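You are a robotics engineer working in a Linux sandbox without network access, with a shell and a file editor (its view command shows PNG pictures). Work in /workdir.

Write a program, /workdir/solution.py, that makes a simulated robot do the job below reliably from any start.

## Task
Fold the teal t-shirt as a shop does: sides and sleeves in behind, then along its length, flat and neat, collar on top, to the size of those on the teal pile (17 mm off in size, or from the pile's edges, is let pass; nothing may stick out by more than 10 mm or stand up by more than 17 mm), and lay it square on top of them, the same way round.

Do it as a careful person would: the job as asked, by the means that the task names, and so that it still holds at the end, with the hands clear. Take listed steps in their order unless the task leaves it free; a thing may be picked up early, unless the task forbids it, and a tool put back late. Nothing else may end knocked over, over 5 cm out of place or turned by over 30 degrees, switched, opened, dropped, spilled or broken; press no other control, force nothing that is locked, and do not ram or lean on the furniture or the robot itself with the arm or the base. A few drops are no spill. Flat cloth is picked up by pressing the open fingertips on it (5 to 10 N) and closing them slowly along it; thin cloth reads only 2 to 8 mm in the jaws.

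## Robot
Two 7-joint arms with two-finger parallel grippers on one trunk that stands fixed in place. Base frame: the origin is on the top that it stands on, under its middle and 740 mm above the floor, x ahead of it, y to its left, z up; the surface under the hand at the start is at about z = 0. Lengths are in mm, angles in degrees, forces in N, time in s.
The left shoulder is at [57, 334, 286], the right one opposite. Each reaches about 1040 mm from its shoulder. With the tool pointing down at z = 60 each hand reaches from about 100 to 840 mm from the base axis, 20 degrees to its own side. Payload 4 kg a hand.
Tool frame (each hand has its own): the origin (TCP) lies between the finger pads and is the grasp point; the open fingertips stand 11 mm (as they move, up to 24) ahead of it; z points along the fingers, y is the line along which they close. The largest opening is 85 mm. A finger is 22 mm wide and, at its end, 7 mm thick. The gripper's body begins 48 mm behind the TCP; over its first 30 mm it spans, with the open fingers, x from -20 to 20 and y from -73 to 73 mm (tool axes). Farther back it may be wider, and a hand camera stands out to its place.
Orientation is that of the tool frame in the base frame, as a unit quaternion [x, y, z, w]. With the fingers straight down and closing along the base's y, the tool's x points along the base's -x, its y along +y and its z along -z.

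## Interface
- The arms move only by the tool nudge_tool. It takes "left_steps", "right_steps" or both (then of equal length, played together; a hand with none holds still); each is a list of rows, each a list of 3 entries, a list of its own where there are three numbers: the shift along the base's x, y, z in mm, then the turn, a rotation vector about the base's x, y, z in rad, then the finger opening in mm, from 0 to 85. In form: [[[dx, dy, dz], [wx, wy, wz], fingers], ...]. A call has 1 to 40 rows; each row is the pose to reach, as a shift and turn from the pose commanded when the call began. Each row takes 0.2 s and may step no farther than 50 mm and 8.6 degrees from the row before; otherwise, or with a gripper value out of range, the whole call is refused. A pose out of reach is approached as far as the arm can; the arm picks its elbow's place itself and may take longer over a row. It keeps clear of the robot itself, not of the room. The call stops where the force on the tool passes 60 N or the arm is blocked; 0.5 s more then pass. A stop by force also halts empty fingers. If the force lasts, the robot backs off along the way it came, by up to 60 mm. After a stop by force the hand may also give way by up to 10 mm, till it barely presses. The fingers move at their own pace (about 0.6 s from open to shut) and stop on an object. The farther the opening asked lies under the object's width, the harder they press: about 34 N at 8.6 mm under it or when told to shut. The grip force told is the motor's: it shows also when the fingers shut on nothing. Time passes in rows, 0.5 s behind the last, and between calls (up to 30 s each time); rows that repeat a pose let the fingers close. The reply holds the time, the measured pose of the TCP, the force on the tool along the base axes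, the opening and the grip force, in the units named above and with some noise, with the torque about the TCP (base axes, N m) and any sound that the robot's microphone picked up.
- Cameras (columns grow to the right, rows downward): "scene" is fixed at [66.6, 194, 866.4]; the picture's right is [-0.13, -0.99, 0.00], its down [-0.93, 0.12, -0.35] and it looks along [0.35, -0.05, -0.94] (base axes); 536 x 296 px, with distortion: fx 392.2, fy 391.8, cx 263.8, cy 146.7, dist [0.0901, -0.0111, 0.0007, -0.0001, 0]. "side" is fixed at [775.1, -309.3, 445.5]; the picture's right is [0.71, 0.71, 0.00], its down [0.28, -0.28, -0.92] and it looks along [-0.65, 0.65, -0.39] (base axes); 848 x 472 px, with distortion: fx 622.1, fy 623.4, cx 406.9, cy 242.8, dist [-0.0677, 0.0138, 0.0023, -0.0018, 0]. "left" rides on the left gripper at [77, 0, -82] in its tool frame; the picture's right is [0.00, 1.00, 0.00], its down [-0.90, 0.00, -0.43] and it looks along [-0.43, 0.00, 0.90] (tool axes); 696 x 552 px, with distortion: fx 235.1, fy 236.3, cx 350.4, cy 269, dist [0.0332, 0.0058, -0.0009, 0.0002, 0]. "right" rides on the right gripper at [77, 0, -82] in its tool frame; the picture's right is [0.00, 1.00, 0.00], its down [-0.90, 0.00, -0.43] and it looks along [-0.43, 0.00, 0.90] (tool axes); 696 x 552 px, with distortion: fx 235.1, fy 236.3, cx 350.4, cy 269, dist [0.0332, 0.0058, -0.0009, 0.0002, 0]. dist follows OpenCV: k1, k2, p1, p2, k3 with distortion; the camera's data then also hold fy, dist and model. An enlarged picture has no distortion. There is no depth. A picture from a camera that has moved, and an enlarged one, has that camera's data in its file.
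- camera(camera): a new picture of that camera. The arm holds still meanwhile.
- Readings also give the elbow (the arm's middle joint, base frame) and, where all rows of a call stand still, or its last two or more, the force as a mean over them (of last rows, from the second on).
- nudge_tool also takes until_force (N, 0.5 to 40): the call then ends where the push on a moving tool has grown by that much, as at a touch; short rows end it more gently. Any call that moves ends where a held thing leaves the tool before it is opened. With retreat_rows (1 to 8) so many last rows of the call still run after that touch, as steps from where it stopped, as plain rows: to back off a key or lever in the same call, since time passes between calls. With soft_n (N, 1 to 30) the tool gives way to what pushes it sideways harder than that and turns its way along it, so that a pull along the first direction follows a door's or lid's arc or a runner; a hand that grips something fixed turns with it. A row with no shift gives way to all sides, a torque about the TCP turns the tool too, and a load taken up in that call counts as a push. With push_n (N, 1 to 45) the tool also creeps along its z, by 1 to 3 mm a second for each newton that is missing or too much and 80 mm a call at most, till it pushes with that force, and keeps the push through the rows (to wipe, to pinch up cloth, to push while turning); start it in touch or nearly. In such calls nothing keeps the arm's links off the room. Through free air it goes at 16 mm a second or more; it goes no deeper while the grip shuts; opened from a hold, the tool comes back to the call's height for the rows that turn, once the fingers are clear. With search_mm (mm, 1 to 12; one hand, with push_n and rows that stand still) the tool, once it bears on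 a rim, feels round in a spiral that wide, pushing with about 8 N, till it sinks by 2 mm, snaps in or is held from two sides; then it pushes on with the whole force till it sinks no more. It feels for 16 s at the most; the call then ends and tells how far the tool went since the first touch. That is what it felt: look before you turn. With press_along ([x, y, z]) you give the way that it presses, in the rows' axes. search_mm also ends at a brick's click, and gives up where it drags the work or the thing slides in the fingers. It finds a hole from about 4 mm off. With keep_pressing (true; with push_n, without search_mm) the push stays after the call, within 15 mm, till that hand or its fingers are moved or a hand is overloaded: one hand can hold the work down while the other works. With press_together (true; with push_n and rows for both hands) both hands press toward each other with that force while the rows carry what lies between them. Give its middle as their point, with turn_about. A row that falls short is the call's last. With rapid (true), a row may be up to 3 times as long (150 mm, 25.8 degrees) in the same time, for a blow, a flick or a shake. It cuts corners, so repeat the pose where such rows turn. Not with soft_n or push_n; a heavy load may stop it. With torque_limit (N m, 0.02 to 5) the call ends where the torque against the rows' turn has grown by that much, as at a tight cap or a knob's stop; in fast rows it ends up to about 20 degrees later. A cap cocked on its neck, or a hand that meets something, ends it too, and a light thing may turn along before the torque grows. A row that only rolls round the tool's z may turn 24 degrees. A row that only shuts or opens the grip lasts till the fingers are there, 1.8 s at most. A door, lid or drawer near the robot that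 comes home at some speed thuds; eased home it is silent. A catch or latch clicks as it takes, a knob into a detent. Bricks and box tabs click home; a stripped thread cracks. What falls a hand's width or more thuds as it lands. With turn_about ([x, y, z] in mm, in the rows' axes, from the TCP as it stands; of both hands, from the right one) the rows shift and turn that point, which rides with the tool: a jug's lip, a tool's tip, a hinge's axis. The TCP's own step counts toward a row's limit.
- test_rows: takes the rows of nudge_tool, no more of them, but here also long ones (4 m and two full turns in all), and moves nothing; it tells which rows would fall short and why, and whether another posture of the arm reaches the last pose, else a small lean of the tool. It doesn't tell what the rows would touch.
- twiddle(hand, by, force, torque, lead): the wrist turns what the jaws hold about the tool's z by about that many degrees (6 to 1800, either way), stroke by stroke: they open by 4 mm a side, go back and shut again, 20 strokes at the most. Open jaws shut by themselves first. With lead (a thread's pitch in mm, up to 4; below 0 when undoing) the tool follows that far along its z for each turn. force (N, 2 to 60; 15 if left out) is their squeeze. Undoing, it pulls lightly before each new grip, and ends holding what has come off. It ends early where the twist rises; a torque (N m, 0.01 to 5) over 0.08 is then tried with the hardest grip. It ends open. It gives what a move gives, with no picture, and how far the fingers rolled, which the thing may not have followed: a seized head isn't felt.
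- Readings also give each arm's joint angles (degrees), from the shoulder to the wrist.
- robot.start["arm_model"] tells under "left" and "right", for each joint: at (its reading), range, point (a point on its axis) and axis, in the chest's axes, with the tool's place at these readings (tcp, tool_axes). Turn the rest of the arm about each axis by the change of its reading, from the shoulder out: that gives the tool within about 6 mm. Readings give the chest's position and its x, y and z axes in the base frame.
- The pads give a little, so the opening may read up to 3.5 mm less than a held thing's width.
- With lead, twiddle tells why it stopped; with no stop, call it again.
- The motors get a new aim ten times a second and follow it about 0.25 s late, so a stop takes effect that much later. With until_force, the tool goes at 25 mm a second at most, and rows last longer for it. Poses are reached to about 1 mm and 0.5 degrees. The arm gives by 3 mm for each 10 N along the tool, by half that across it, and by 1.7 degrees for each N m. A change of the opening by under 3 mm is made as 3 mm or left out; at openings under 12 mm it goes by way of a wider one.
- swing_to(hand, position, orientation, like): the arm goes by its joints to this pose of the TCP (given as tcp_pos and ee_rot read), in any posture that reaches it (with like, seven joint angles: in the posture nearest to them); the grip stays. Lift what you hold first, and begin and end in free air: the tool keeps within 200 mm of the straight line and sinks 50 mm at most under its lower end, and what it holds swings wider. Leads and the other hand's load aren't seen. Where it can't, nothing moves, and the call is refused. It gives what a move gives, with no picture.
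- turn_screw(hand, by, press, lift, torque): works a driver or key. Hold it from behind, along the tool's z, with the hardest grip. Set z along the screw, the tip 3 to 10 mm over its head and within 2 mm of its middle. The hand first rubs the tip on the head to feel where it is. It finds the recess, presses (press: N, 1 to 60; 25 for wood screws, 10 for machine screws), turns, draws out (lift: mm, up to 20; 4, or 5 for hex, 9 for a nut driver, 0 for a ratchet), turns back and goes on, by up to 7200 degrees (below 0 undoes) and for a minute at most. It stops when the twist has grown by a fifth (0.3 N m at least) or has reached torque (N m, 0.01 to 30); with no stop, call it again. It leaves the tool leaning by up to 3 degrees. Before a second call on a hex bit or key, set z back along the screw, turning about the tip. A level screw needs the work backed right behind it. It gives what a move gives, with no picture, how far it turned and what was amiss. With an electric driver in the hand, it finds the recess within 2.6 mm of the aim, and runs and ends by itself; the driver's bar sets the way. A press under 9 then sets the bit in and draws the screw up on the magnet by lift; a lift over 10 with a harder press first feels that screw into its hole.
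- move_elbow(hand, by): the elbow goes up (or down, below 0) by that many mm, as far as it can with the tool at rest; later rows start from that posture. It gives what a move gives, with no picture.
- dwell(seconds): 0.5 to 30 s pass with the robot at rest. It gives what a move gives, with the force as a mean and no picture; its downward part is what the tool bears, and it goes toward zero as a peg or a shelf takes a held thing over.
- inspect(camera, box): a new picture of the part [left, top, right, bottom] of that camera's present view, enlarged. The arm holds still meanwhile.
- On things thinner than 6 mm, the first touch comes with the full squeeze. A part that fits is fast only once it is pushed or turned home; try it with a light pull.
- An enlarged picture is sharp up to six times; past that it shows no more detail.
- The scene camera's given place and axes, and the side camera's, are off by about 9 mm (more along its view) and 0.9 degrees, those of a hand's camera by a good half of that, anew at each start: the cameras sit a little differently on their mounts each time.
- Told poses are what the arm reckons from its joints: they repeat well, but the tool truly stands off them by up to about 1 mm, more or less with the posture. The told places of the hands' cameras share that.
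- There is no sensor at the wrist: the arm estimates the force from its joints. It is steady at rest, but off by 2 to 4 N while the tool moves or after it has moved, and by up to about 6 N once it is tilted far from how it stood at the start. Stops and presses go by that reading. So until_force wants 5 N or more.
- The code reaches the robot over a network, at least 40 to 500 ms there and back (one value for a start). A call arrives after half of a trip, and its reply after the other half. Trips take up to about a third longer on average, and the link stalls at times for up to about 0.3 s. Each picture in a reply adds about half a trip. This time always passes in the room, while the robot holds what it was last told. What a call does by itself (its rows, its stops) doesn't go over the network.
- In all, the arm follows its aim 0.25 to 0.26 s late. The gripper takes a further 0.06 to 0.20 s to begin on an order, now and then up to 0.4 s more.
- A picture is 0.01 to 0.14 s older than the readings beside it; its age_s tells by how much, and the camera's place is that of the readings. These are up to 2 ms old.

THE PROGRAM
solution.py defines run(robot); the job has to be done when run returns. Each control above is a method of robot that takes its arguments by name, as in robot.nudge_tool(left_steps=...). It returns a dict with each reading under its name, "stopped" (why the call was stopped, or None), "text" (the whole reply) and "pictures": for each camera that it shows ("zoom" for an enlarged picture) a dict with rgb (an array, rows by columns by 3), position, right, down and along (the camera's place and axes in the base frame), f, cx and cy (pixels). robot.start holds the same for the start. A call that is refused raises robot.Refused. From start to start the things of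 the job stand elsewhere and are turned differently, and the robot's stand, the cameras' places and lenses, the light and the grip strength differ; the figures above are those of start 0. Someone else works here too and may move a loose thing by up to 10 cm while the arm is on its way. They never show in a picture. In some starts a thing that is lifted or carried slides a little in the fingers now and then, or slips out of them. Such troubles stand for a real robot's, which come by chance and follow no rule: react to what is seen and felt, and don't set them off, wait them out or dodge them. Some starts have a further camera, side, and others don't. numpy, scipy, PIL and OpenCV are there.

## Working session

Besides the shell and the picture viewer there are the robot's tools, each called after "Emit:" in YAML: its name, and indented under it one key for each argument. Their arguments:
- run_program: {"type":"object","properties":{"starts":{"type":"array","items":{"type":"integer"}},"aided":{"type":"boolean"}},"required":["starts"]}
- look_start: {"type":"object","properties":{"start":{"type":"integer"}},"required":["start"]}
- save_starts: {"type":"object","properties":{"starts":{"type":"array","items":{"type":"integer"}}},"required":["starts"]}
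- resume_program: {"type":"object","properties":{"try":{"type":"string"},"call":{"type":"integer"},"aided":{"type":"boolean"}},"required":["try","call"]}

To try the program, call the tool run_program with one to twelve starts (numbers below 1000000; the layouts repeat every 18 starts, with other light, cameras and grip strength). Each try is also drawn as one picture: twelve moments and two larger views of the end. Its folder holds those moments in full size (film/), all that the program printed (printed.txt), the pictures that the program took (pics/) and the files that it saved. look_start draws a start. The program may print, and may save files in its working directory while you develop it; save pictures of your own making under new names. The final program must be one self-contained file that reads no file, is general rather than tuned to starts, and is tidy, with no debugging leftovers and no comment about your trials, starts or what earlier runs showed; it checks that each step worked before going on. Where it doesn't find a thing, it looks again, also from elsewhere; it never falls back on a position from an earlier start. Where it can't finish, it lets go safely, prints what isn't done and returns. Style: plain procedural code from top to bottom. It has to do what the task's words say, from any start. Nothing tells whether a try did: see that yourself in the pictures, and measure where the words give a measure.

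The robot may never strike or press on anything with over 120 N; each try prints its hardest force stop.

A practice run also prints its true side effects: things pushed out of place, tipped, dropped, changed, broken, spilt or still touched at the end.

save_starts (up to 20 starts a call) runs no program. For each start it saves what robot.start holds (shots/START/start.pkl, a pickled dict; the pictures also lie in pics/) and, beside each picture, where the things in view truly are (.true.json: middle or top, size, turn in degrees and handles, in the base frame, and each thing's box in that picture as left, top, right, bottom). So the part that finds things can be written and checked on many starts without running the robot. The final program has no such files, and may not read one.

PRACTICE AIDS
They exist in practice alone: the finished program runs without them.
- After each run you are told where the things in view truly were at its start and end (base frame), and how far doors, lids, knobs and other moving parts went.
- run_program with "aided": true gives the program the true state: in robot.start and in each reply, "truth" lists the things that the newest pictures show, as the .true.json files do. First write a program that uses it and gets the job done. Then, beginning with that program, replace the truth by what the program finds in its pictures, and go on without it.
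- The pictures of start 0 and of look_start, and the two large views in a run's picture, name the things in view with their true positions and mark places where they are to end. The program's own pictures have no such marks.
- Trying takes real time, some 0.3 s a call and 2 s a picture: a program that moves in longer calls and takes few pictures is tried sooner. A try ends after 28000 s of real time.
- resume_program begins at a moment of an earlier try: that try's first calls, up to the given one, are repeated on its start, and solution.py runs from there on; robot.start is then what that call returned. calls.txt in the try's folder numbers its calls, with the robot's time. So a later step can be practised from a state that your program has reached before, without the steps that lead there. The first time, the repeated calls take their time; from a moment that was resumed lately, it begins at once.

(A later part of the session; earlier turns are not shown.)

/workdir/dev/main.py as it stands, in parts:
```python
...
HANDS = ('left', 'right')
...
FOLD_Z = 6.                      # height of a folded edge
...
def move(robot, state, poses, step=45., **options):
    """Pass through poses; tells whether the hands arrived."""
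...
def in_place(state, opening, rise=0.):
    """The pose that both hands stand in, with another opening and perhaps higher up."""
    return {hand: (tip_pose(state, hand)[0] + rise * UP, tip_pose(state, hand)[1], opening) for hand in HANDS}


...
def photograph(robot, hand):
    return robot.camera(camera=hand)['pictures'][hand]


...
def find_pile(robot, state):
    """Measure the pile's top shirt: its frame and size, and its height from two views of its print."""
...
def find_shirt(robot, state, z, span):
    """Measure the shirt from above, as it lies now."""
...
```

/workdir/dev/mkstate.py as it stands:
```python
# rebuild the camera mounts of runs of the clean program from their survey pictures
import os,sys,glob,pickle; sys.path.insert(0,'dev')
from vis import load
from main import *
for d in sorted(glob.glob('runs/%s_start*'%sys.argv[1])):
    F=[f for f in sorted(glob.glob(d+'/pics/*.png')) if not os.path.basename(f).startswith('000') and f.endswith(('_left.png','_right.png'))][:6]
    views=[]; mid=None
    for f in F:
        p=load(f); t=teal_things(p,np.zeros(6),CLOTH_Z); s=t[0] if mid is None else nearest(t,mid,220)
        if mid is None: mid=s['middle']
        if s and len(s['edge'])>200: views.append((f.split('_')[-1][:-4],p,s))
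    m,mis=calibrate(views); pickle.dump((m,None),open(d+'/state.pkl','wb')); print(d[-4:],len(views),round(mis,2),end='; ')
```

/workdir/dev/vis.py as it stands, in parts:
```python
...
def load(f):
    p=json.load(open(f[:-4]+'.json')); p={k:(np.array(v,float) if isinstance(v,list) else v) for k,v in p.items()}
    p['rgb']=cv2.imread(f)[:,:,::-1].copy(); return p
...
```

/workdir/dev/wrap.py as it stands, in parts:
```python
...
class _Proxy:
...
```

View /tmp/s.png

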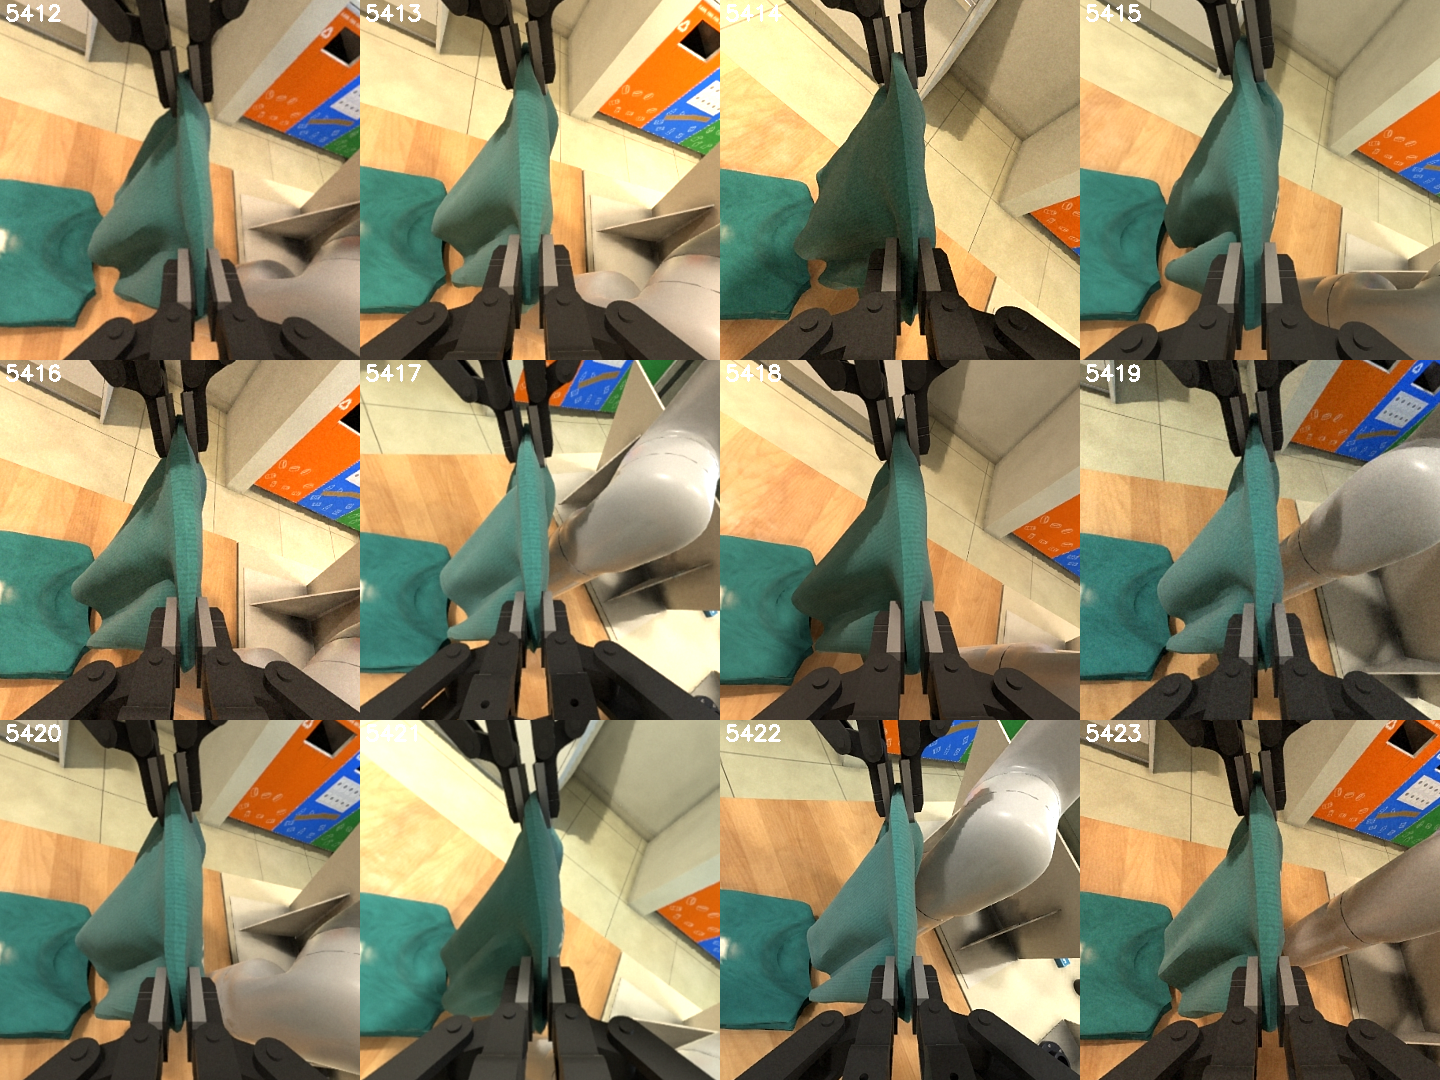

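Emit:
run_program:
  starts: [5424,5425,5426,5427,5428,5429,5430,5431,5432,5433,5434,5435]

```text
start 5424: the program ran to its end; ended at 322 s after 114 calls; force stops 0; side effects: none; picture: runs/029_start5424/film.png
truly, at the start (base frame, mm): teal t-shirt middle [320.0, 54.0, 2.0], its own corners (two of the hem, then the upper outer ends) [[568.0, -87.0, 2.0], [533.0, 244.0, 2.0], [179.0, 293.0, 3.0], [235.0, -208.0, 2.0]], the middle of its top edge [118.0, 33.0, 2.0], 100% lying open; folded teal t-shirt middle [312.0, -365.0, 31.0], turned 117.0 degrees; folded teal t-shirt middle [300.0, -360.0, 10.0], turned 114.0 degrees
truly, at the end (base frame, mm): teal t-shirt middle [320.0, -361.0, 52.0], its own corners (two of the hem, then the upper outer ends) [[243.0, -418.0, 43.0], [224.0, -389.0, 54.0], [303.0, -432.0, 57.0], [265.0, -370.0, 54.0]], the middle of its top edge [222.0, -407.0, 53.0], 28% lying open; folded teal t-shirt middle [312.0, -365.0, 31.0], turned 117.0 degrees; folded teal t-shirt middle [300.0, -360.0, 10.0], turned 114.0 degrees
The shirt is folded and lies square on the pile.

start 5425: the program ran to its end; ended at 308 s after 105 calls; force stops 0; side effects: none; picture: runs/029_start5425/film.png
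truly, at the start (base frame, mm): teal t-shirt middle [352.0, 103.0, 2.0], its own corners (two of the hem, then the upper outer ends) [[584.0, -62.0, 2.0], [582.0, 271.0, 2.0], [236.0, 354.0, 3.0], [238.0, -150.0, 3.0]], the middle of its top edge [149.0, 102.0, 2.0], 100% lying open; folded teal t-shirt middle [321.0, -362.0, 31.0], turned 61.0 degrees; folded teal t-shirt middle [318.0, -355.0, 10.0], turned 58.0 degrees
truly, at the end (base frame, mm): teal t-shirt middle [331.0, -368.0, 53.0], its own corners (two of the hem, then the upper outer ends) [[231.0, -339.0, 46.0], [248.0, -304.0, 52.0], [265.0, -396.0, 57.0], [289.0, -352.0, 52.0]], the middle of its top edge [239.0, -305.0, 53.0], 27% lying open; folded teal t-shirt middle [321.0, -362.0, 31.0], turned 61.0 degrees; folded teal t-shirt middle [318.0, -355.0, 10.0], turned 58.0 degrees
The shirt is folded and lies square on the pile.

start 5426: the program ran to its end; ended at 300 s after 111 calls; force stops 0; side effects: none; picture: runs/029_start5426/film.png
truly, at the start (base frame, mm): teal t-shirt middle [342.0, 27.0, 2.0], its own corners (two of the hem, then the upper outer ends) [[579.0, -131.0, 2.0], [567.0, 201.0, 2.0], [218.0, 275.0, 3.0], [234.0, -226.0, 4.0]], the middle of its top edge [139.0, 19.0, 2.0], 100% lying open; folded teal t-shirt middle [312.0, -354.0, 31.0], turned 76.0 degrees; folded teal t-shirt middle [304.0, -342.0, 10.0], turned 74.0 degrees
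truly, at the end (base frame, mm): teal t-shirt middle [322.0, -356.0, 54.0], its own corners (two of the hem, then the upper outer ends) [[227.0, -339.0, 51.0], [229.0, -311.0, 52.0], [267.0, -407.0, 59.0], [284.0, -320.0, 51.0]], the middle of its top edge [214.0, -328.0, 57.0], 26% lying open; folded teal t-shirt middle [312.0, -354.0, 31.0], turned 76.0 degrees; folded teal t-shirt middle [304.0, -342.0, 10.0], turned 74.0 degrees
The shirt is folded and lies square on the pile.

start 5427: the program ran to its end; ended at 309 s after 111 calls; force stops 0; side effects: none; picture: runs/029_start5427/film.png
truly, at the start (base frame, mm): teal t-shirt middle [299.0, 94.0, 2.0], its own corners (two of the hem, then the upper outer ends) [[538.0, -62.0, 2.0], [522.0, 271.0, 2.0], [173.0, 340.0, 3.0], [196.0, -164.0, 3.0]], the middle of its top edge [96.0, 84.0, 2.0], 100% lying open; folded teal t-shirt middle [338.0, -391.0, 31.0], turned 95.0 degrees; folded teal t-shirt middle [325.0, -388.0, 10.0], turned 93.0 degrees
truly, at the end (base frame, mm): teal t-shirt middle [345.0, -391.0, 52.0], its own corners (two of the hem, then the upper outer ends) [[245.0, -413.0, 49.0], [242.0, -380.0, 50.0], [301.0, -451.0, 57.0], [292.0, -376.0, 51.0]], the middle of its top edge [239.0, -403.0, 53.0], 27% lying open; folded teal t-shirt middle [338.0, -391.0, 31.0], turned 95.0 degrees; folded teal t-shirt middle [325.0, -388.0, 10.0], turned 93.0 degrees
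The shirt is folded and lies square on the pile.

start 5428: the program ran to its end; ended at 322 s after 112 calls; force stops 0; side effects: none; picture: runs/029_start5428/film.png
truly, at the start (base frame, mm): teal t-shirt middle [301.0, 80.0, 2.0], its own corners (two of the hem, then the upper outer ends) [[515.0, -108.0, 2.0], [547.0, 223.0, 2.0], [211.0, 342.0, 3.0], [163.0, -161.0, 3.0]], the middle of its top edge [99.0, 99.0, 2.0], 100% lying open; folded teal t-shirt middle [317.0, -397.0, 31.0], turned 102.0 degrees; folded teal t-shirt middle [303.0, -398.0, 10.0], turned 99.0 degrees
truly, at the end (base frame, mm): teal t-shirt middle [324.0, -399.0, 52.0], its own corners (two of the hem, then the upper outer ends) [[233.0, -422.0, 52.0], [237.0, -399.0, 54.0], [274.0, -461.0, 57.0], [266.0, -394.0, 53.0]], the middle of its top edge [218.0, -423.0, 50.0], 28% lying open; folded teal t-shirt middle [317.0, -397.0, 31.0], turned 102.0 degrees; folded teal t-shirt middle [303.0, -398.0, 10.0], turned 99.0 degrees
The shirt is folded and lies square on the pile.

start 5429: the program ran to its end; ended at 309 s after 105 calls; force stops 0; side effects: none; picture: runs/029_start5429/film.png
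truly, at the start (base frame, mm): teal t-shirt middle [370.0, 96.0, 2.0], its own corners (two of the hem, then the upper outer ends) [[611.0, -57.0, 2.0], [592.0, 276.0, 2.0], [241.0, 342.0, 3.0], [270.0, -162.0, 3.0]], the middle of its top edge [167.0, 85.0, 2.0], 100% lying open; folded teal t-shirt middle [342.0, -350.0, 31.0], turned 94.0 degrees; folded teal t-shirt middle [328.0, -345.0, 10.0], turned 91.0 degrees
truly, at the end (base frame, mm): teal t-shirt middle [350.0, -348.0, 53.0], its own corners (two of the hem, then the upper outer ends) [[248.0, -361.0, 57.0], [249.0, -331.0, 60.0], [309.0, -412.0, 55.0], [304.0, -309.0, 51.0]], the middle of its top edge [244.0, -357.0, 60.0], 27% lying open; folded teal t-shirt middle [342.0, -350.0, 31.0], turned 94.0 degrees; folded teal t-shirt middle [328.0, -345.0, 10.0], turned 91.0 degrees
The shirt is folded and lies square on the pile.

start 5430: the program ran to its end; ended at 301 s after 105 calls; force stops 0; side effects: none; picture: runs/029_start5430/film.png
truly, at the start (base frame, mm): teal t-shirt middle [355.0, 99.0, 2.0], its own corners (two of the hem, then the upper outer ends) [[605.0, -38.0, 2.0], [565.0, 292.0, 2.0], [212.0, 336.0, 2.0], [272.0, -165.0, 3.0]], the middle of its top edge [154.0, 75.0, 2.0], 100% lying open; folded teal t-shirt middle [339.0, -390.0, 31.0], turned 92.0 degrees; folded teal t-shirt middle [328.0, -383.0, 10.0], turned 89.0 degrees
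truly, at the end (base frame, mm): teal t-shirt middle [352.0, -389.0, 54.0], its own corners (two of the hem, then the upper outer ends) [[243.0, -397.0, 54.0], [274.0, -364.0, 56.0], [320.0, -457.0, 56.0], [314.0, -358.0, 51.0]], the middle of its top edge [243.0, -399.0, 58.0], 26% lying open; folded teal t-shirt middle [339.0, -390.0, 31.0], turned 92.0 degrees; folded teal t-shirt middle [328.0, -383.0, 10.0], turned 89.0 degrees
The shirt is folded and lies square on the pile.

start 5431: the program ran to its end; ended at 299 s after 105 calls; force stops 0; side effects: none; picture: runs/029_start5431/film.png
truly, at the start (base frame, mm): teal t-shirt middle [361.0, 96.0, 2.0], its own corners (two of the hem, then the upper outer ends) [[607.0, -47.0, 2.0], [576.0, 284.0, 2.0], [223.0, 336.0, 3.0], [271.0, -166.0, 3.0]], the middle of its top edge [159.0, 77.0, 2.0], 100% lying open; folded teal t-shirt middle [328.0, -420.0, 31.0], turned 91.0 degrees; folded teal t-shirt middle [317.0, -412.0, 10.0], turned 89.0 degrees
truly, at the end (base frame, mm): teal t-shirt middle [338.0, -420.0, 53.0], its own corners (two of the hem, then the upper outer ends) [[243.0, -430.0, 51.0], [242.0, -402.0, 54.0], [278.0, -471.0, 57.0], [277.0, -411.0, 52.0]], the middle of its top edge [231.0, -421.0, 46.0], 27% lying open; folded teal t-shirt middle [328.0, -420.0, 31.0], turned 91.0 degrees; folded teal t-shirt middle [317.0, -412.0, 10.0], turned 89.0 degrees
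The shirt is folded and lies square on the pile.

start 5432: the program ran to its end; ended at 315 s after 111 calls; force stops 0; side effects: none; picture: runs/029_start5432/film.png
truly, at the start (base frame, mm): teal t-shirt middle [344.0, 73.0, 2.0], its own corners (two of the hem, then the upper outer ends) [[584.0, -81.0, 2.0], [566.0, 251.0, 2.0], [216.0, 318.0, 3.0], [243.0, -186.0, 3.0]], the middle of its top edge [141.0, 62.0, 2.0], 100% lying open; folded teal t-shirt middle [378.0, -401.0, 31.0], turned 122.0 degrees; folded teal t-shirt middle [366.0, -397.0, 10.0], turned 119.0 degrees
truly, at the end (base frame, mm): teal t-shirt middle [385.0, -391.0, 52.0], its own corners (two of the hem, then the upper outer ends) [[313.0, -463.0, 49.0], [284.0, -433.0, 48.0], [353.0, -450.0, 58.0], [354.0, -424.0, 53.0]], the middle of its top edge [286.0, -436.0, 51.0], 28% lying open; folded teal t-shirt middle [378.0, -401.0, 31.0], turned 122.0 degrees; folded teal t-shirt middle [366.0, -397.0, 10.0], turned 119.0 degrees
The shirt is folded and lies square on the pile.

start 5433: the program ran to its end; ended at 288 s after 105 calls; force stops 0; side effects: none; picture: runs/029_start5433/film.png
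truly, at the start (base frame, mm): teal t-shirt middle [386.0, 96.0, 2.0], its own corners (two of the hem, then the upper outer ends) [[623.0, -64.0, 2.0], [612.0, 269.0, 2.0], [264.0, 344.0, 3.0], [279.0, -160.0, 3.0]], the middle of its top edge [183.0, 89.0, 2.0], 100% lying open; folded teal t-shirt middle [390.0, -340.0, 31.0], turned 104.0 degrees; folded teal t-shirt middle [377.0, -341.0, 10.0], turned 101.0 degrees
truly, at the end (base frame, mm): teal t-shirt middle [399.0, -337.0, 53.0], its own corners (two of the hem, then the upper outer ends) [[302.0, -380.0, 50.0], [313.0, -358.0, 58.0], [354.0, -389.0, 60.0], [352.0, -351.0, 55.0]], the middle of its top edge [293.0, -355.0, 58.0], 28% lying open; folded teal t-shirt middle [390.0, -340.0, 31.0], turned 104.0 degrees; folded teal t-shirt middle [377.0, -341.0, 10.0], turned 101.0 degrees
The shirt is folded and lies square on the pile.

start 5434: the program ran to its end; ended at 324 s after 110 calls; force stops 0; side effects: none; picture: runs/029_start5434/film.png
truly, at the start (base frame, mm): teal t-shirt middle [381.0, 65.0, 2.0], its own corners (two of the hem, then the upper outer ends) [[619.0, -93.0, 2.0], [606.0, 240.0, 2.0], [256.0, 312.0, 3.0], [276.0, -192.0, 3.0]], the middle of its top edge [178.0, 57.0, 2.0], 100% lying open; folded teal t-shirt middle [337.0, -411.0, 31.0], turned 95.0 degrees; folded teal t-shirt middle [323.0, -407.0, 10.0], turned 92.0 degrees
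truly, at the end (base frame, mm): teal t-shirt middle [364.0, -412.0, 52.0], its own corners (two of the hem, then the upper outer ends) [[262.0, -437.0, 50.0], [260.0, -382.0, 50.0], [332.0, -478.0, 55.0], [311.0, -392.0, 51.0]], the middle of its top edge [257.0, -434.0, 51.0], 27% lying open; folded teal t-shirt middle [337.0, -411.0, 31.0], turned 95.0 degrees; folded teal t-shirt middle [323.0, -407.0, 10.0], turned 92.0 degrees
Not done as asked: the shirt lies on the pile, but its folded edge is +21 mm off the pile's

start 5435: the program ran to its end; ended at 309 s after 111 calls; force stops 0; side effects: none; picture: runs/029_start5435/film.png
truly, at the start (base frame, mm): teal t-shirt middle [322.0, 71.0, 2.0], its own corners (two of the hem, then the upper outer ends) [[509.0, -144.0, 2.0], [586.0, 179.0, 2.0], [269.0, 343.0, 3.0], [152.0, -147.0, 3.0]], the middle of its top edge [125.0, 118.0, 2.0], 100% lying open; folded teal t-shirt middle [326.0, -382.0, 31.0], turned 65.0 degrees; folded teal t-shirt middle [322.0, -376.0, 10.0], turned 63.0 degrees
truly, at the end (base frame, mm): teal t-shirt middle [332.0, -389.0, 53.0], its own corners (two of the hem, then the upper outer ends) [[239.0, -347.0, 49.0], [250.0, -317.0, 46.0], [262.0, -424.0, 55.0], [291.0, -366.0, 50.0]], the middle of its top edge [230.0, -350.0, 51.0], 27% lying open; folded teal t-shirt middle [326.0, -382.0, 31.0], turned 65.0 degrees; folded teal t-shirt middle [322.0, -376.0, 10.0], turned 63.0 degrees
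The shirt is folded and lies square on the pile.
```

```bash
cd /workdir && python3 dev/mkstate.py 029; echo; python3 dev/extent.py 029; python3 dev/final_view.py /tmp/f029.png 029; sed -n 74,92p runs/029_start5434/calls.txt; echo; sed -n 74,92p runs/028_start5416/calls.txt; ls runs/029_start5434/pics | grep png | tr '\n' ' '
```

```text
5424 6 0.0; 5425 6 0.0; 5426 6 0.0; 5427 6 0.0; 5428 6 0.0; 5429 6 0.0; 5430 6 0.0; 5431 6 0.0; 5432 6 0.0; 5433 6 0.0; 5434 6 0.0; 5435 6 0.0; 
  5424   116  -122  -105    98   -99   238   197   175   187   197     2    -1
  5425   117  -119  -106    98   -94   236   191   178   179   184    -4     5
  5426   116  -121  -112    93   -92   237   185   179   180   185    -0     1
  5427   114  -125  -107    95  -105   239   200   171   185   199     0    -5
  5428   114  -122  -105    97  -103   237   200   175   189   195    -4    -2
  5429   114  -123  -110    98  -102   237   199   172   186   199     2    -2
  5430   118  -115  -104    93   -96   232   189   172   181   186     4    -3
  5431   119  -116   -99    96  -101   235   197   175   187   195    -2    -3
  5432   117  -116  -101   105   -89   233   194   180   189   192     1     9
  5433   118  -118  -106   104   -99   236   203   178   189   202     1     3
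  5434   131  -104   -91    95  -102   235   197   174   190   196    -1    -3
  5435   112  -122  -108    91  -103   234   195   170   183   193    -1    -7
        fold  tips  neck  left right     L     W    wF    wM    wS    cF    cS
   029   117  -119  -104    97   -99   236   196   175   185   194    -0    -1
    sd   4.7   5.5   5.3   4.1   4.8   1.8   4.9   3.1   3.6   5.6   2.2   4.4
74 219.0 s nudge_tool
75 219.2 s camera
76 224.0 s nudge_tool
77 224.2 s test_rows
78 224.5 s camera
79 225.6 s camera
80 227.8 s nudge_tool
81 229.1 s nudge_tool
82 232.8 s nudge_tool
83 235.5 s nudge_tool
84 236.5 s nudge_tool
85 238.1 s nudge_tool
86 239.5 s nudge_tool
87 242.0 s nudge_tool
88 244.6 s nudge_tool
89 247.9 s nudge_tool
90 248.1 s camera
91 250.3 s nudge_tool
92 253.4 s nudge_tool

74 211.3 s nudge_tool
75 211.5 s camera
76 217.3 s nudge_tool
77 217.6 s test_rows
78 217.8 s camera
79 218.7 s camera
80 221.5 s nudge_tool
81 222.8 s nudge_tool
82 226.0 s nudge_tool
83 229.3 s nudge_tool
84 232.6 s nudge_tool
85 232.9 s camera
86 235.3 s nudge_tool
87 237.8 s nudge_tool
88 239.5 s nudge_tool
89 240.9 s nudge_tool
90 244.2 s nudge_tool
91 246.1 s nudge_tool
92 251.7 s nudge_tool
000_left.png 000_right.png 000_scene.png 000_side.png 006_left.png 009_left.png 010_right.png 013_left.png 014_right.png 017_right.png 019_right.png 022_right.png 024_left.png 027_left.png 028_right.png 040_left.png 050_left.png 053_left.png 054_right.png 065_left.png 094_right.png 097_right.png 099_left.png 102_left.png 104_right.png 116_left.png 141_right.png 
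```

View /tmp/f029.png

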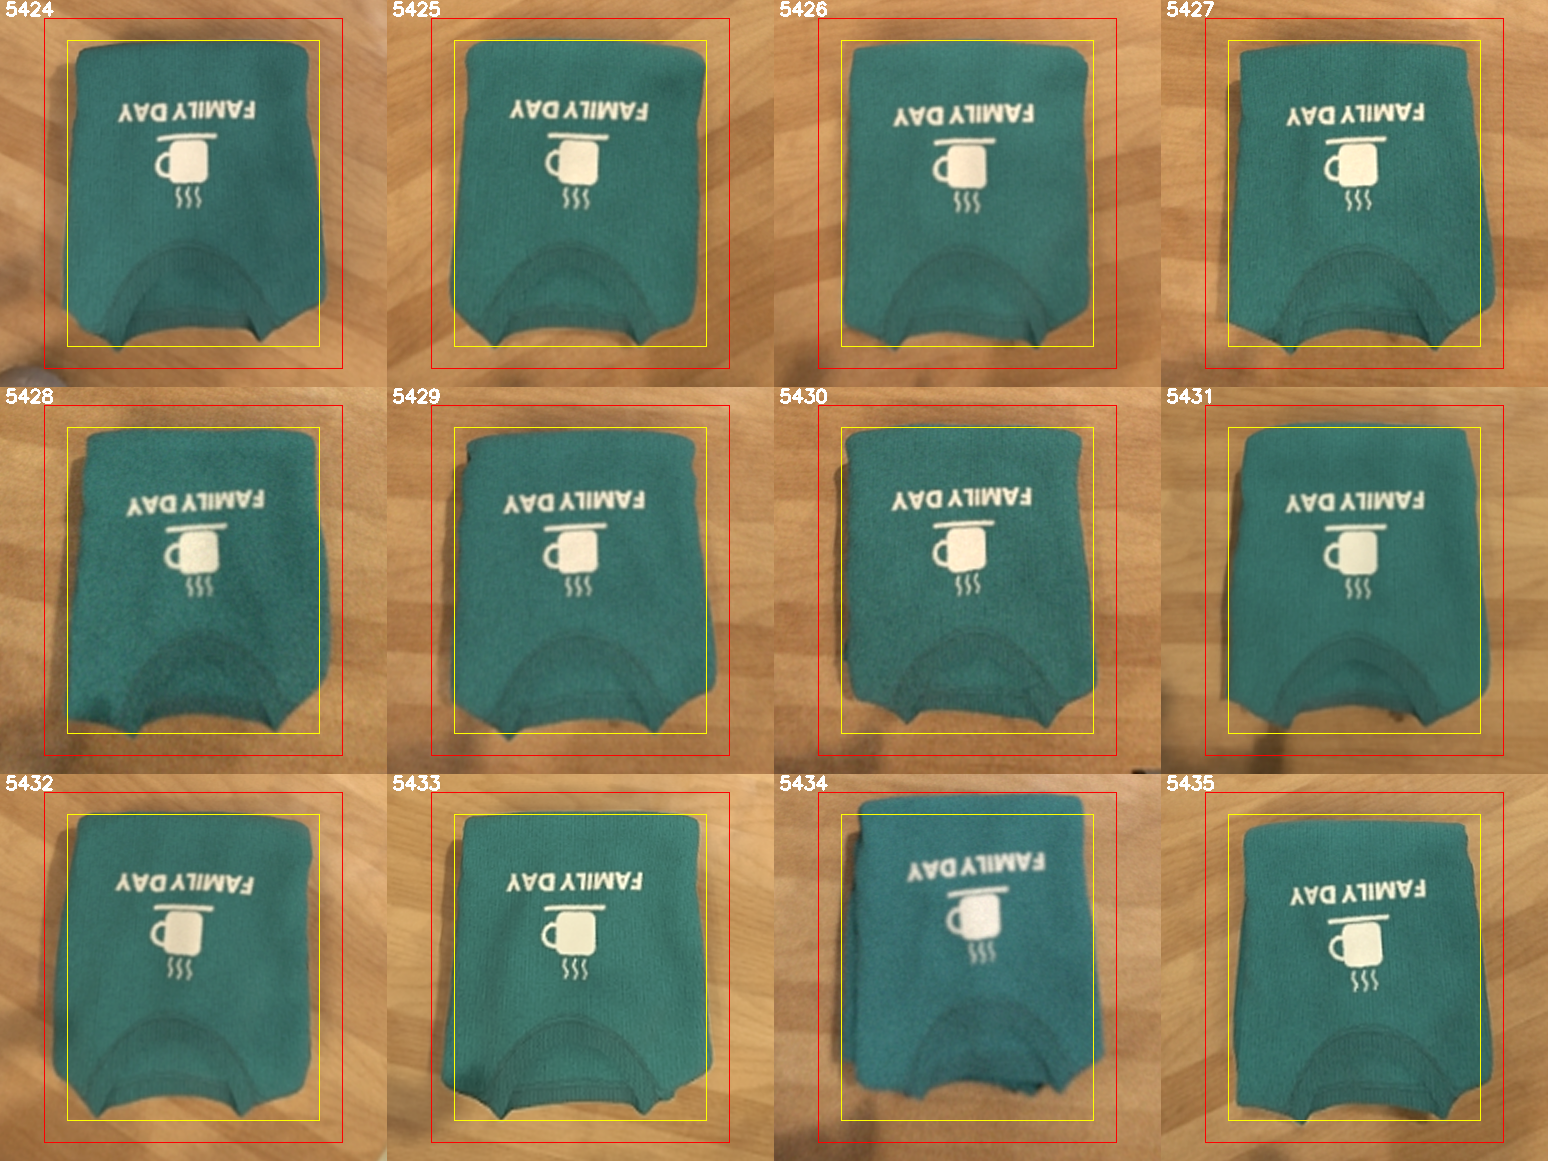

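```bash
cd /workdir && cat dev/wrap.py; echo ------; cat dev/mkresume.py; echo -----; cat dev/var.py | head -80; cp solution.py dev/main027.py; cmp solution.py dev/main.py && echo same
```

```text
# ======== development wrapper
import time as _time
_STARTS = [[371,119],[301,131],[339,79],[387,34],[322,59],[324,143],[320,54],[352,103],[342,27],[299,94],[301,80],[370,96],[355,99],[361,96],[344,73],[386,96],[381,65],[322,71]]
def _log(*a):
    with open('log.txt', 'a') as f: print(*a, file=f)
class _Proxy:
    def __init__(s, robot): s.r = robot; s.start = robot.start; s.Refused = robot.Refused; s.truth = {}; s.n = 0; s.t0 = _time.time()
    def __getattr__(s, name):
        def call(**kw):
            r = getattr(s.r, name)(**kw); s.n += 1
            for t in r.get('truth', []):
                if t['name'] == 'teal t-shirt': s.truth['shirt'] = t
                elif t['name'].startswith('folded') and t['centre'][2] > 20: s.truth['pile'] = t
            extra = [l for l in r['text'].split('\n') if not l.startswith(('left_', 'right_', 'chest', 'clock', 'left joints', 'right joints'))]
            if name == 'test_rows': _log(s.n, 'TEST', extra); return r
            if name == 'camera': _log(s.n, 'camera', kw); return r
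            _log(s.n, name[:5], 't=%.1f' % r['clock'], *['| %s %.0f,%.0f,%.1f Fz%.1f gap %.1f/%.0f' % (h[0], *r[h + '_tcp_pos'], r[h + '_ft_force'][2], r[h + '_finger_gap'], r[h + '_gripper_force']) for h in HANDS], 'STOP ' + str(r['stopped']) if r['stopped'] else '', 'TEXT ' + str(extra) if extra else '')
            return r
        return call
def _trace(name, show):
    f = globals()[name]
    def g(*a, **k):
        out = f(*a, **k); _log('##', name, show(out, *a)); return out
    globals()[name] = g
def _r(v): return np.round(np.array(v, float), 1).tolist()
def _rel(P, o, u):
    P = np.array(P, float); return np.round(np.c_[(P - o) @ u, (P - o) @ np.cross(UP, u), P[:, 2]]).astype(int).tolist()
def _shirt(o, robot, *a):
    T = robot.truth.get('shirt')
    return _r([*o['end'][:2], bearing(o['ahead']), o['length'], o['seen']]), 'widths', _r([np.ptp(edges_at(o, b, b + 40)) for b in (10, 190, 360)]), 'print', _r((o['print'] - o['end']) @ o['side']), (_rel(T['own_corners'] + [T['neck']], o['end'], o['ahead']), T['top_z']) if T else ''
def _pile(o, robot, *a):
    T = robot.truth.get('pile'); e = ''
    if T: e = _rel([o['end']], np.array(T['centre']), heading(T['yaw'] - 90)), _r(bearing(o['ahead']) - T['yaw'] + 90)
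    return _r([*o['end'][:2], bearing(o['ahead']), o['length'], o['width'], o['top'], o['seen']]), e
def _end(o, robot, state, pile):
    import pickle; pickle.dump((state['mounts'], pile), open('state.pkl', 'wb'))
    T = robot.truth.get('shirt'); P = robot.truth.get('pile')
    if not T or not P: return o
    c, u = np.array(P['centre']) * [1, 1, 0], heading(P['yaw'] - 90)
    return o, 'END', _rel(T['own_corners'] + [T['neck']], c, u), _rel(T['corners'], c, u), T['top_z'], round(_time.time() - robot.t0)
_trace('calibrate', lambda o, v: (len(v), _r(o[0]['left']), _r(o[0]['right']), round(o[1], 2)))
_trace('find_shirt', _shirt); _trace('find_pile', _pile); _trace('check_result', _end)
_trace('still_there', lambda o, *a: o); _trace('fold_side', lambda o, *a: o)
_trace('pinch', lambda o, robot, state, *a: (o, [state['reading'][h + '_finger_gap'] for h in HANDS]))
_run = run
def run(robot):
    T = [t for t in robot.start.get('truth', []) if t['name'] == 'teal t-shirt']
    if T:
        k = int(np.argmin([np.hypot(T[0]['centre'][0] - a, T[0]['centre'][1] - b) for a, b in _STARTS]))
        globals().update(_VARIANTS.get(k, {})); _log('layout', k, _VARIANTS.get(k, {}))
    _run(_Proxy(robot))
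------
# usage: mkresume.py exp.py run_dir...   builds solution.py for resumed tries
import sys,pickle,base64,re
S={}
for d in sys.argv[2:]:
    m,p=pickle.load(open('runs/%s/state.pkl'%d,'rb'))
    p={k:p[k] for k in ('end','ahead','side','length','width','top','middle')}
    L=[l.split() for l in open('runs/%s/calls.txt'%d) if l[0].isdigit()]
    S[d]=(m,p,[float(l[1]) for l in L])
src=open('dev/main.py').read()+open('dev/wrap.py').read()+'\n_VARIANTS={}\nimport pickle,base64\n_S=pickle.loads(base64.b64decode(%r))\n'%base64.b64encode(pickle.dumps(S,protocol=2))
src+='''
def _resume(robot):
    t=robot.start['clock']; p=np.array(robot.start['right_tcp_pos'][:2])
    d=min(_S,key=lambda d:np.abs(np.array(_S[d][2])-t).min()+np.linalg.norm(place_on(_S[d][1],40,-130)[:2]-p)/20)
    print(d); return _Proxy(robot),{'reading':robot.start,'mounts':_S[d][0]},_S[d][1]
'''
open('solution.py','w').write(src+open(sys.argv[1]).read())
-----
def _top(robot, tag):
    T = robot.truth.get('shirt')
    if T: _log('## TOP', tag, T['top_z'], T['centre'])
def _stereo(robot, state, pile, tag):
    for a in (-75, 75, 0):
        p = place_on(pile, pile['length'] / 2 + 15, a)
        move(robot, state, [{'right': down_at(p[0], p[1], pile['top'] + 150, 180 + bearing(pile['ahead']))}])
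        photograph(robot, 'right')
    _top(robot, tag)
_pat = pat
def pat(robot, state, spots, turn, low):
    if list(spots) == ['right']: photograph(robot, 'right'); _top(robot, 'pre')
    _pat(robot, state, spots, turn, low)
_cr = check_result
def check_result(robot, state, pile):
    _stereo(robot, state, pile, 'after')
    return _cr(robot, state, pile)
_trace('moved_onto', lambda o, shape, e: o is shape)
MID = False
_crease = crease
def crease(robot, state, shirt, sign, inset, first):
    _crease(robot, state, shirt, sign, inset, first)
    if MID and sign > 0 and inset == 13:
        spots = [place_on(shirt, back, np.mean(edges_at(shirt, back - 15, back + 15))) for back in np.linspace(10, 300, 12)]
        pat(robot, state, {'left': spots}, tool(180 + bearing(shirt['ahead'])), 3.)
_VARIANTS = {k: dict(MID=k % 2 == 1, PRECREASE=True) for k in range(18)}
same
```

```bash
cd /workdir && grep -h -i "pinch" runs/026_start3270/printed.txt runs/026_start3271/printed.txt | head -20; echo; head -c 2500 runs/026_start3270/printed.txt; echo; for d in runs/02[4-9]_start*; do echo -n "${d#runs/}:$(wc -l < $d/calls.txt) "; done
```

```text
The shirt is folded and lies square on the pile.

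024_start2922:123 024_start2923:114 024_start2924:120 024_start2925:120 024_start2926:121 024_start2927:114 024_start2928:114 024_start2929:114 024_start2930:120 024_start2931:114 024_start2932:114 024_start2933:120 025_start3240:114 025_start3241:113 025_start3242:120 025_start3243:107 025_start3244:120 025_start3245:113 025_start3246:123 025_start3247:107 025_start3254:120 025_start3255:107 025_start3256:114 025_start3257:113 026_start3264:125 026_start3265:122 026_start3266:122 026_start3267:128 026_start3268:122 026_start3269:122 026_start3270:116 026_start3271:122 026_start3272:122 026_start3273:122 026_start3274:116 026_start3275:128 027_start5400:105 027_start5401:111 027_start5402:111 027_start5403:105 027_start5404:111 027_start5405:111 027_start5406:114 027_start5407:105 027_start5408:111 027_start5409:111 027_start5410:111 027_start5411:105 028_start5412:105 028_start5413:105 028_start5414:111 028_start5415:105 028_start5416:105 028_start5417:111 028_start5418:105 028_start5419:111 028_start5420:111 028_start5421:105 028_start5422:111 028_start5423:111 029_start5424:114 029_start5425:105 029_start5426:111 029_start5427:111 029_start5428:112 029_start5429:105 029_start5430:105 029_start5431:105 029_start5432:111 029_start5433:105 029_start5434:110 029_start5435:111 
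```

```bash
cd /workdir && python3 - <<'E'
import glob,re
for r in ['012','013','014','019','020','021','022','023','024','025','026']:
    out=[]
    for d in sorted(glob.glob('runs/%s_start*'%r)):
        try: L=open(d+'/log.txt').read().split('\n')
        except: continue
        # all pinch closings: calls directly with gap reading
        idx=[i for i,l in enumerate(L) if l.startswith('## pinch')]
        if not idx: continue
        i=idx[-1]
        j=max(k for k in range(i) if L[k].startswith('## still_there'))
        n=i-j-1
        out.append('%s%s%s'%(d.split('start')[1],re.findall(r'\[.*\]',L[i])[0].replace(' ',''),'*RETRY*' if n>3 else ''))
    print(r,*out)
E
grep -n -A8 "still_there" runs/026_start3270/log.txt | tail -32 | cut -c1-200; grep -A22 "still_there" runs/026_start3270/log.txt | tail -18 | cut -c1-200
```

```text
012 720[6.7,8.1] 721[7.6,7.9] 723[7.3,7.6] 724[7.1,6.0] 725[6.8,7.6] 726[7.2,7.2] 727[7.6,8.0] 728[6.8,7.6] 729[8.1,7.6] 730[7.6,7.6] 733[9.1,7.7] 737[8.0,7.6]
013 1080[8.0,7.1] 1082[7.6,7.2] 1083[7.9,7.3] 1084[8.0,7.2] 1085[7.6,7.6] 1086[7.9,7.9] 1089[8.3,8.3] 1091[8.4,8.4] 1092[8.2,8.5] 1094[7.7,7.7] 1095[6.8,8.0] 1096[8.8,7.6]
014 1440[8.4,7.8] 1441[7.7,8.8] 1443[5.9,6.9] 1446[7.5,7.2] 1447[8.0,7.6] 1448[7.3,7.7] 1450[6.7,6.7] 1454[8.8,6.8] 1457[7.6,7.6] 1461[8.0,8.0] 1464[6.8,8.0] 1472[7.1,7.8]
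019 1802[7.9,8.8] 1803[6.8,7.5] 1804[7.3,6.8] 1805[8.3,7.9] 1806[7.7,8.0] 1809[7.2,6.8] 1811[7.8,7.8] 1812[7.3,8.0] 1813[7.2,8.4] 1814[7.1,7.6] 1815[7.6,8.1] 1816[6.5,7.7]
020 2163[7.2,7.2] 2164[7.6,7.6] 2166[7.3,7.3] 2167[6.9,6.9] 2168[6.7,7.8] 2174[7.9,7.2] 2177[7.0,8.5] 2181[6.8,6.8] 2182[7.1,6.8] 2184[7.6,7.9] 2185[8.0,7.1] 2192[7.6,7.1]
021 2520[7.8,8.1] 2521[6.8,7.1] 2522[8.0,7.6] 2523[8.0,8.4] 2524[6.4,7.7] 2526[6.8,7.6] 2527[7.0,6.7] 2529[8.0,8.0] 2530[8.0,8.0] 2534[8.4,7.1] 2535[8.4,7.2] 2537[7.1,7.6]
022 2880[6.4,8.1] 2881[8.4,7.6] 2882[7.6,8.0] 2883[7.8,7.0] 2884[7.5,8.4] 2885[7.1,7.6] 2886[7.1,8.0] 2887[8.1,7.5] 2888[8.4,7.6] 2889[7.8,8.5] 2890[6.8,7.3] 2891[7.2,7.2]
023 2898[7.2,8.1] 2899[8.3,8.3] 2900[7.6,7.6] 2901[8.4,8.1] 2902[8.1,8.7] 2903[7.5,7.5] 2904[8.4,8.8] 2905[7.5,8.2] 2906[6.5,8.2] 2907[7.2,8.5] 2908[7.6,7.6] 2909[7.0,6.7]
024 2922[6.9,7.6] 2923[8.0,7.2] 2924[7.4,6.6] 2925[7.3,7.3] 2926[7.6,8.0] 2927[7.5,7.2] 2928[7.5,7.5] 2929[8.1,7.6] 2930[6.7,7.7] 2931[7.2,7.2] 2932[7.6,7.1] 2933[8.0,7.7]
025 3240[7.3,7.6] 3241[7.5,7.2] 3242[7.3,8.7] 3243[7.6,8.0] 3244[7.8,7.0] 3245[7.8,7.8] 3246[7.2,8.0] 3247[7.6,8.0] 3254[8.0,7.2] 3255[7.6,7.3] 3256[7.7,8.0] 3257[7.5,8.3]
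026 3264[7.6,8.5] 3265[7.1,7.6] 3266[7.4,8.2] 3267[7.3,7.7] 3268[8.0,8.0] 3269[7.5,7.5] 3270[7.2,8.1] 3271[7.2,8.4] 3272[7.5,7.5] 3273[7.7,8.0] 3274[7.3,8.0] 3275[8.4,7.6]
26:## still_there True
27-22 nudge t=44.8 | l 574,42,36.2 Fz0.2 gap 44.9/0 | r 188,-10,36.7 Fz-1.0 gap 43.9/0  
28-23 nudge t=46.2 | l 574,42,24.4 Fz5.9 gap 44.9/0 | r 188,-10,23.8 Fz6.6 gap 44.5/1  
29-24 nudge t=52.8 | l 576,42,26.4 Fz8.7 gap 4.4/9 | r 188,-9,25.8 Fz7.4 gap 4.4/9  
30-## pinch (True, [4.4, 4.4])
31-25 nudge t=53.7 | l 572,44,33.1 Fz-1.1 gap 4.0/8 | r 187,-12,36.2 Fz0.0 gap 4.4/9  
32-26 nudge t=58.2 | l 583,12,32.2 Fz2.0 gap 4.4/9 | r 185,-42,32.0 Fz-0.4 gap 4.4/9  
33-27 nudge t=60.6 | l 584,12,77.2 Fz-1.9 gap 44.5/0 | r 184,-42,76.0 Fz-0.7 gap 44.5/0  
34-28 nudge t=62.1 | l 584,12,177.0 Fz1.1 gap 44.5/0 | r 184,-42,176.4 Fz-1.8 gap 44.5/0  
--
50:## still_there True
51-41 nudge t=98.4 | l 560,147,35.9 Fz0.8 gap 43.9/0 | r 177,112,35.8 Fz0.3 gap 44.5/0  
52-42 nudge t=99.7 | l 560,147,24.0 Fz7.2 gap 43.9/1 | r 178,112,24.0 Fz4.5 gap 44.9/1  
53-43 nudge t=106.5 | l 562,147,26.4 Fz8.5 gap 4.0/9 | r 178,113,26.1 Fz8.8 gap 4.4/33  
54-## pinch (True, [4.0, 4.4])
55-44 nudge t=107.6 | l 557,149,33.6 Fz-1.0 gap 4.0/9 | r 177,110,34.3 Fz-2.2 gap 4.4/33  
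56-45 nudge t=112.1 | l 565,154,32.8 Fz2.8 gap 4.0/8 | r 172,117,32.1 Fz0.0 gap 4.4/33  
57-46 nudge t=113.7 | l 565,154,77.6 Fz-1.2 gap 43.9/0 | r 171,117,76.7 Fz-1.3 gap 44.5/0  
58-47 nudge t=115.8 | l 565,154,176.2 Fz0.4 gap 43.9/0 | r 171,116,176.3 Fz1.1 gap 44.5/0  
--
95:## still_there True
96-80 nudge t=214.5 | l 358,134,39.5 Fz0.7 gap 62.4/0 | r 374,6,37.6 Fz-0.6 gap 62.4/0  
97-81 nudge t=215.8 | l 358,134,25.2 Fz6.5 gap 62.8/1 | r 374,6,24.9 Fz1.4 gap 62.4/1  
98-82 nudge t=222.9 | l 358,133,29.9 Fz8.8 gap 7.2/13 | r 375,7,29.6 Fz8.1 gap 8.1/15  
99-## pinch (True, [7.2, 8.1])
100-83 nudge t=225.6 | l 356,137,279.4 Fz-2.1 gap 6.8/13 | r 372,0,279.4 Fz0.4 gap 7.5/14  
101-84 camera {'camera': 'scene'}
102-## HANG z261 dz4.0 d108.4 [[24, -11, -191], [12, 9, -192], [-19, -48, -135], [8, 16, -138], [-23, -8, -183]]
103-85 nudge t=229.3 | l 209,-325,300.2 Fz-0.1 gap 6.8/13 | r 220,-461,299.5 Fz0.0 gap 7.5/13  
83 nudge t=225.6 | l 356,137,279.4 Fz-2.1 gap 6.8/13 | r 372,0,279.4 Fz0.4 gap 7.5/14  
84 camera {'camera': 'scene'}
## HANG z261 dz4.0 d108.4 [[24, -11, -191], [12, 9, -192], [-19, -48, -135], [8, 16, -138], [-23, -8, -183]]
85 nudge t=229.3 | l 209,-325,300.2 Fz-0.1 gap 6.8/13 | r 220,-461,299.5 Fz0.0 gap 7.5/13  
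86 camera {'camera': 'scene'}
## HANG z284 dz2.4 d106.6 [[30, -13, -193], [24, 14, -195], [-17, -48, -135], [15, 18, -138], [-9, -11, -182]]
87 camera {'camera': 'left'}
## moved_onto True
88 nudge t=231.3 | l 210,-325,223.3 Fz0.4 gap 6.8/12 | r 220,-461,222.0 Fz0.9 gap 7.5/14  
89 camera {'camera': 'scene'}
## HANG z207 dz3.3 d107.3 [[16, -15, -176], [0, 9, -193], [-25, -48, -135], [-1, 20, -139], [-24, -9, -181]]
90 nudge t=234.6 | l 416,-318,84.6 Fz0.1 gap 6.8/12 | r 431,-449,84.3 Fz0.0 gap 7.5/13  
91 camera {'camera': 'scene'}
## HANG z63 dz1.4 d114.8 [[-179, -2, -8], [-178, 26, -12], [-131, -47, -4], [-125, 34, -11], [-179, -5, -5]]
92 nudge t=237.1 | l 426,-317,125.3 Fz-1.6 gap 43.6/0 | r 440,-450,124.6 Fz-1.9 gap 44.5/0  
93 nudge t=238.5 | l 402,-264,229.3 Fz0.8 gap 43.6/0 | r 413,-503,228.2 Fz-1.7 gap 44.9/0  
94 nudge t=242.3 | l 431,99,323.5 Fz0.6 gap 85.2/0 | r 343,-389,291.1 Fz-1.0 gap 85.2/0  
95 camera {'camera': 'right'}
```

```bash
cd /workdir && cat > dev/mkres2.py <<'E'
# usage: mkres2.py exp.py run_dir...  builds solution.py for tries resumed just before the last pinch (clean runs)
import sys,pickle,base64,glob,os; sys.path.insert(0,'dev')
from vis import load
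import main
from main import *
S={}
for d in sys.argv[2:]:
    D='runs/'+d
    mounts=pickle.load(open(D+'/state.pkl','rb'))[0]
    R=sorted(glob.glob(D+'/pics/*_right.png')); L=sorted(glob.glob(D+'/pics/*_left.png'))
    feed={'right':[load(R[-4]),load(R[-3])],'left':[load(L[-3])]}
    main.must_move=lambda *a,**k:None
    main.photograph=lambda r,h:feed[h].pop(0)
    st={'mounts':mounts,'shirt_place':np.array([360.,80,0])}
    pile=main.find_pile(None,st); strip=main.find_shirt(None,st,FOLD_Z,.85)
    T=[float(l.split()[1]) for l in open(D+'/calls.txt') if l[0].isdigit()]
    conv=lambda o:{k:(v.tolist() if isinstance(v,np.ndarray) else v if isinstance(v,dict) or v is None else float(v)) for k,v in o.items()}
    S[d]=(conv(mounts),conv(pile),conv(strip),T); print(d,pile['length'],pile['top'],strip['length'])
src=open('dev/main.py').read()+open('dev/wrap.py').read()+'\n_VARIANTS={}\nimport pickle,base64,zlib\n_S=pickle.loads(zlib.decompress(base64.b64decode(%r)))\n'%base64.b64encode(zlib.compress(pickle.dumps(S,protocol=2)))
src+='''
def _resume(robot):
    t=robot.start['clock']; p=np.array(robot.start['left_tcp_pos'][:2])
    back=lambda o:{k:(np.array(v) if isinstance(v,list) else v) for k,v in o.items()}
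    d=min(_S,key=lambda d:np.abs(np.array(_S[d][3])-t).min())
    m,pile,strip=map(back,_S[d][:3]); print(d)
    return _Proxy(robot),{'reading':robot.start,'mounts':m,'pile_place':pile['middle'],'shirt_place':strip['middle']},pile,strip
'''
open('solution.py','w').write(src+open(sys.argv[1]).read())
E
cat > dev/y1.py <<'E'
def run(robot):
    robot,state,pile,strip=_resume(robot)
    print({k:v for k,v in robot.start.items() if 'gap' in k or 'force' in k or 'tcp' in k or k=='stopped'})
    print(robot.start['text'][:300])
    for h in HANDS: photograph(robot,h)
    state['reading']=robot.dwell(seconds=1.5)
    move(robot, state, [in_place(state, 0, 20)])
    for h in HANDS: photograph(robot,h)
    move(robot, state, [in_place(state, 0, 200)],36.)
    for h in HANDS: photograph(robot,h)
    print(open('log.txt').read())
E
python3 dev/mkres2.py dev/y1.py 029_start5434
```

```text
029_start5434 222.10814071548137 36.25749906764622 430.90489245108046Traceback (most recent call last):
  File "/workdir/dev/mkres2.py", line 19, in <module>
    src=open('dev/main.py').read()+open('dev/wrap.py').read()+'\n_VARIANTS={}\nimport pickle,base64,zlib\n_S=pickle.loads(zlib.decompress(base64.b64decode(%r)))\n'%base64.b64encode(zlib.compress(pickle.dumps(S,protocol=2)))
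                                                                                                                                                                                     ^^^^
NameError: name 'zlib' is not defined. Did you forget to import 'zlib'?
```

Emit:
resume_program:
  try: "029_start5434"
  call: 82
  aided: true

```text
start 5434: the program ran to its end; ended at 258 s after 10 calls; force stops 0; side effects: none; picture: runs/030_start5434/film.png
truly, at the start (base frame, mm): teal t-shirt middle [381.0, 65.0, 2.0], its own corners (two of the hem, then the upper outer ends) [[619.0, -93.0, 2.0], [606.0, 240.0, 2.0], [256.0, 312.0, 3.0], [276.0, -192.0, 3.0]], the middle of its top edge [178.0, 57.0, 2.0], 100% lying open; folded teal t-shirt middle [337.0, -411.0, 31.0], turned 95.0 degrees; folded teal t-shirt middle [323.0, -407.0, 10.0], turned 92.0 degrees
truly, at the end (base frame, mm): teal t-shirt middle [405.0, 88.0, 33.0], its own corners (two of the hem, then the upper outer ends) [[418.0, 155.0, 2.0], [319.0, 131.0, 3.0], [405.0, 107.0, 1.0], [481.0, 87.0, 1.0]], the middle of its top edge [347.0, 105.0, 1.0], 19% lying open; folded teal t-shirt middle [337.0, -411.0, 31.0], turned 95.0 degrees; folded teal t-shirt middle [323.0, -407.0, 10.0], turned 92.0 degrees
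Not done: the shirt is not folded onto the pile, because the open shirt was not seen clearly
```

```bash
cd /workdir && sed -i 's/^import sys,pickle,base64,glob,os;/import sys,pickle,base64,glob,os,zlib;/' dev/mkres2.py && python3 dev/mkres2.py dev/y1.py 029_start5434 && tail -12 solution.py | cut -c1-150
```

```text
029_start5434 222.10814071548137 36.25749906764622 430.90489245108046
    return _Proxy(robot),{'reading':robot.start,'mounts':m,'pile_place':pile['middle'],'shirt_place':strip['middle']},pile,strip
def run(robot):
    robot,state,pile,strip=_resume(robot)
    print({k:v for k,v in robot.start.items() if 'gap' in k or 'force' in k or 'tcp' in k or k=='stopped'})
    print(robot.start['text'][:300])
    for h in HANDS: photograph(robot,h)
    state['reading']=robot.dwell(seconds=1.5)
    move(robot, state, [in_place(state, 0, 20)])
    for h in HANDS: photograph(robot,h)
    move(robot, state, [in_place(state, 0, 200)],36.)
    for h in HANDS: photograph(robot,h)
    print(open('log.txt').read())
```

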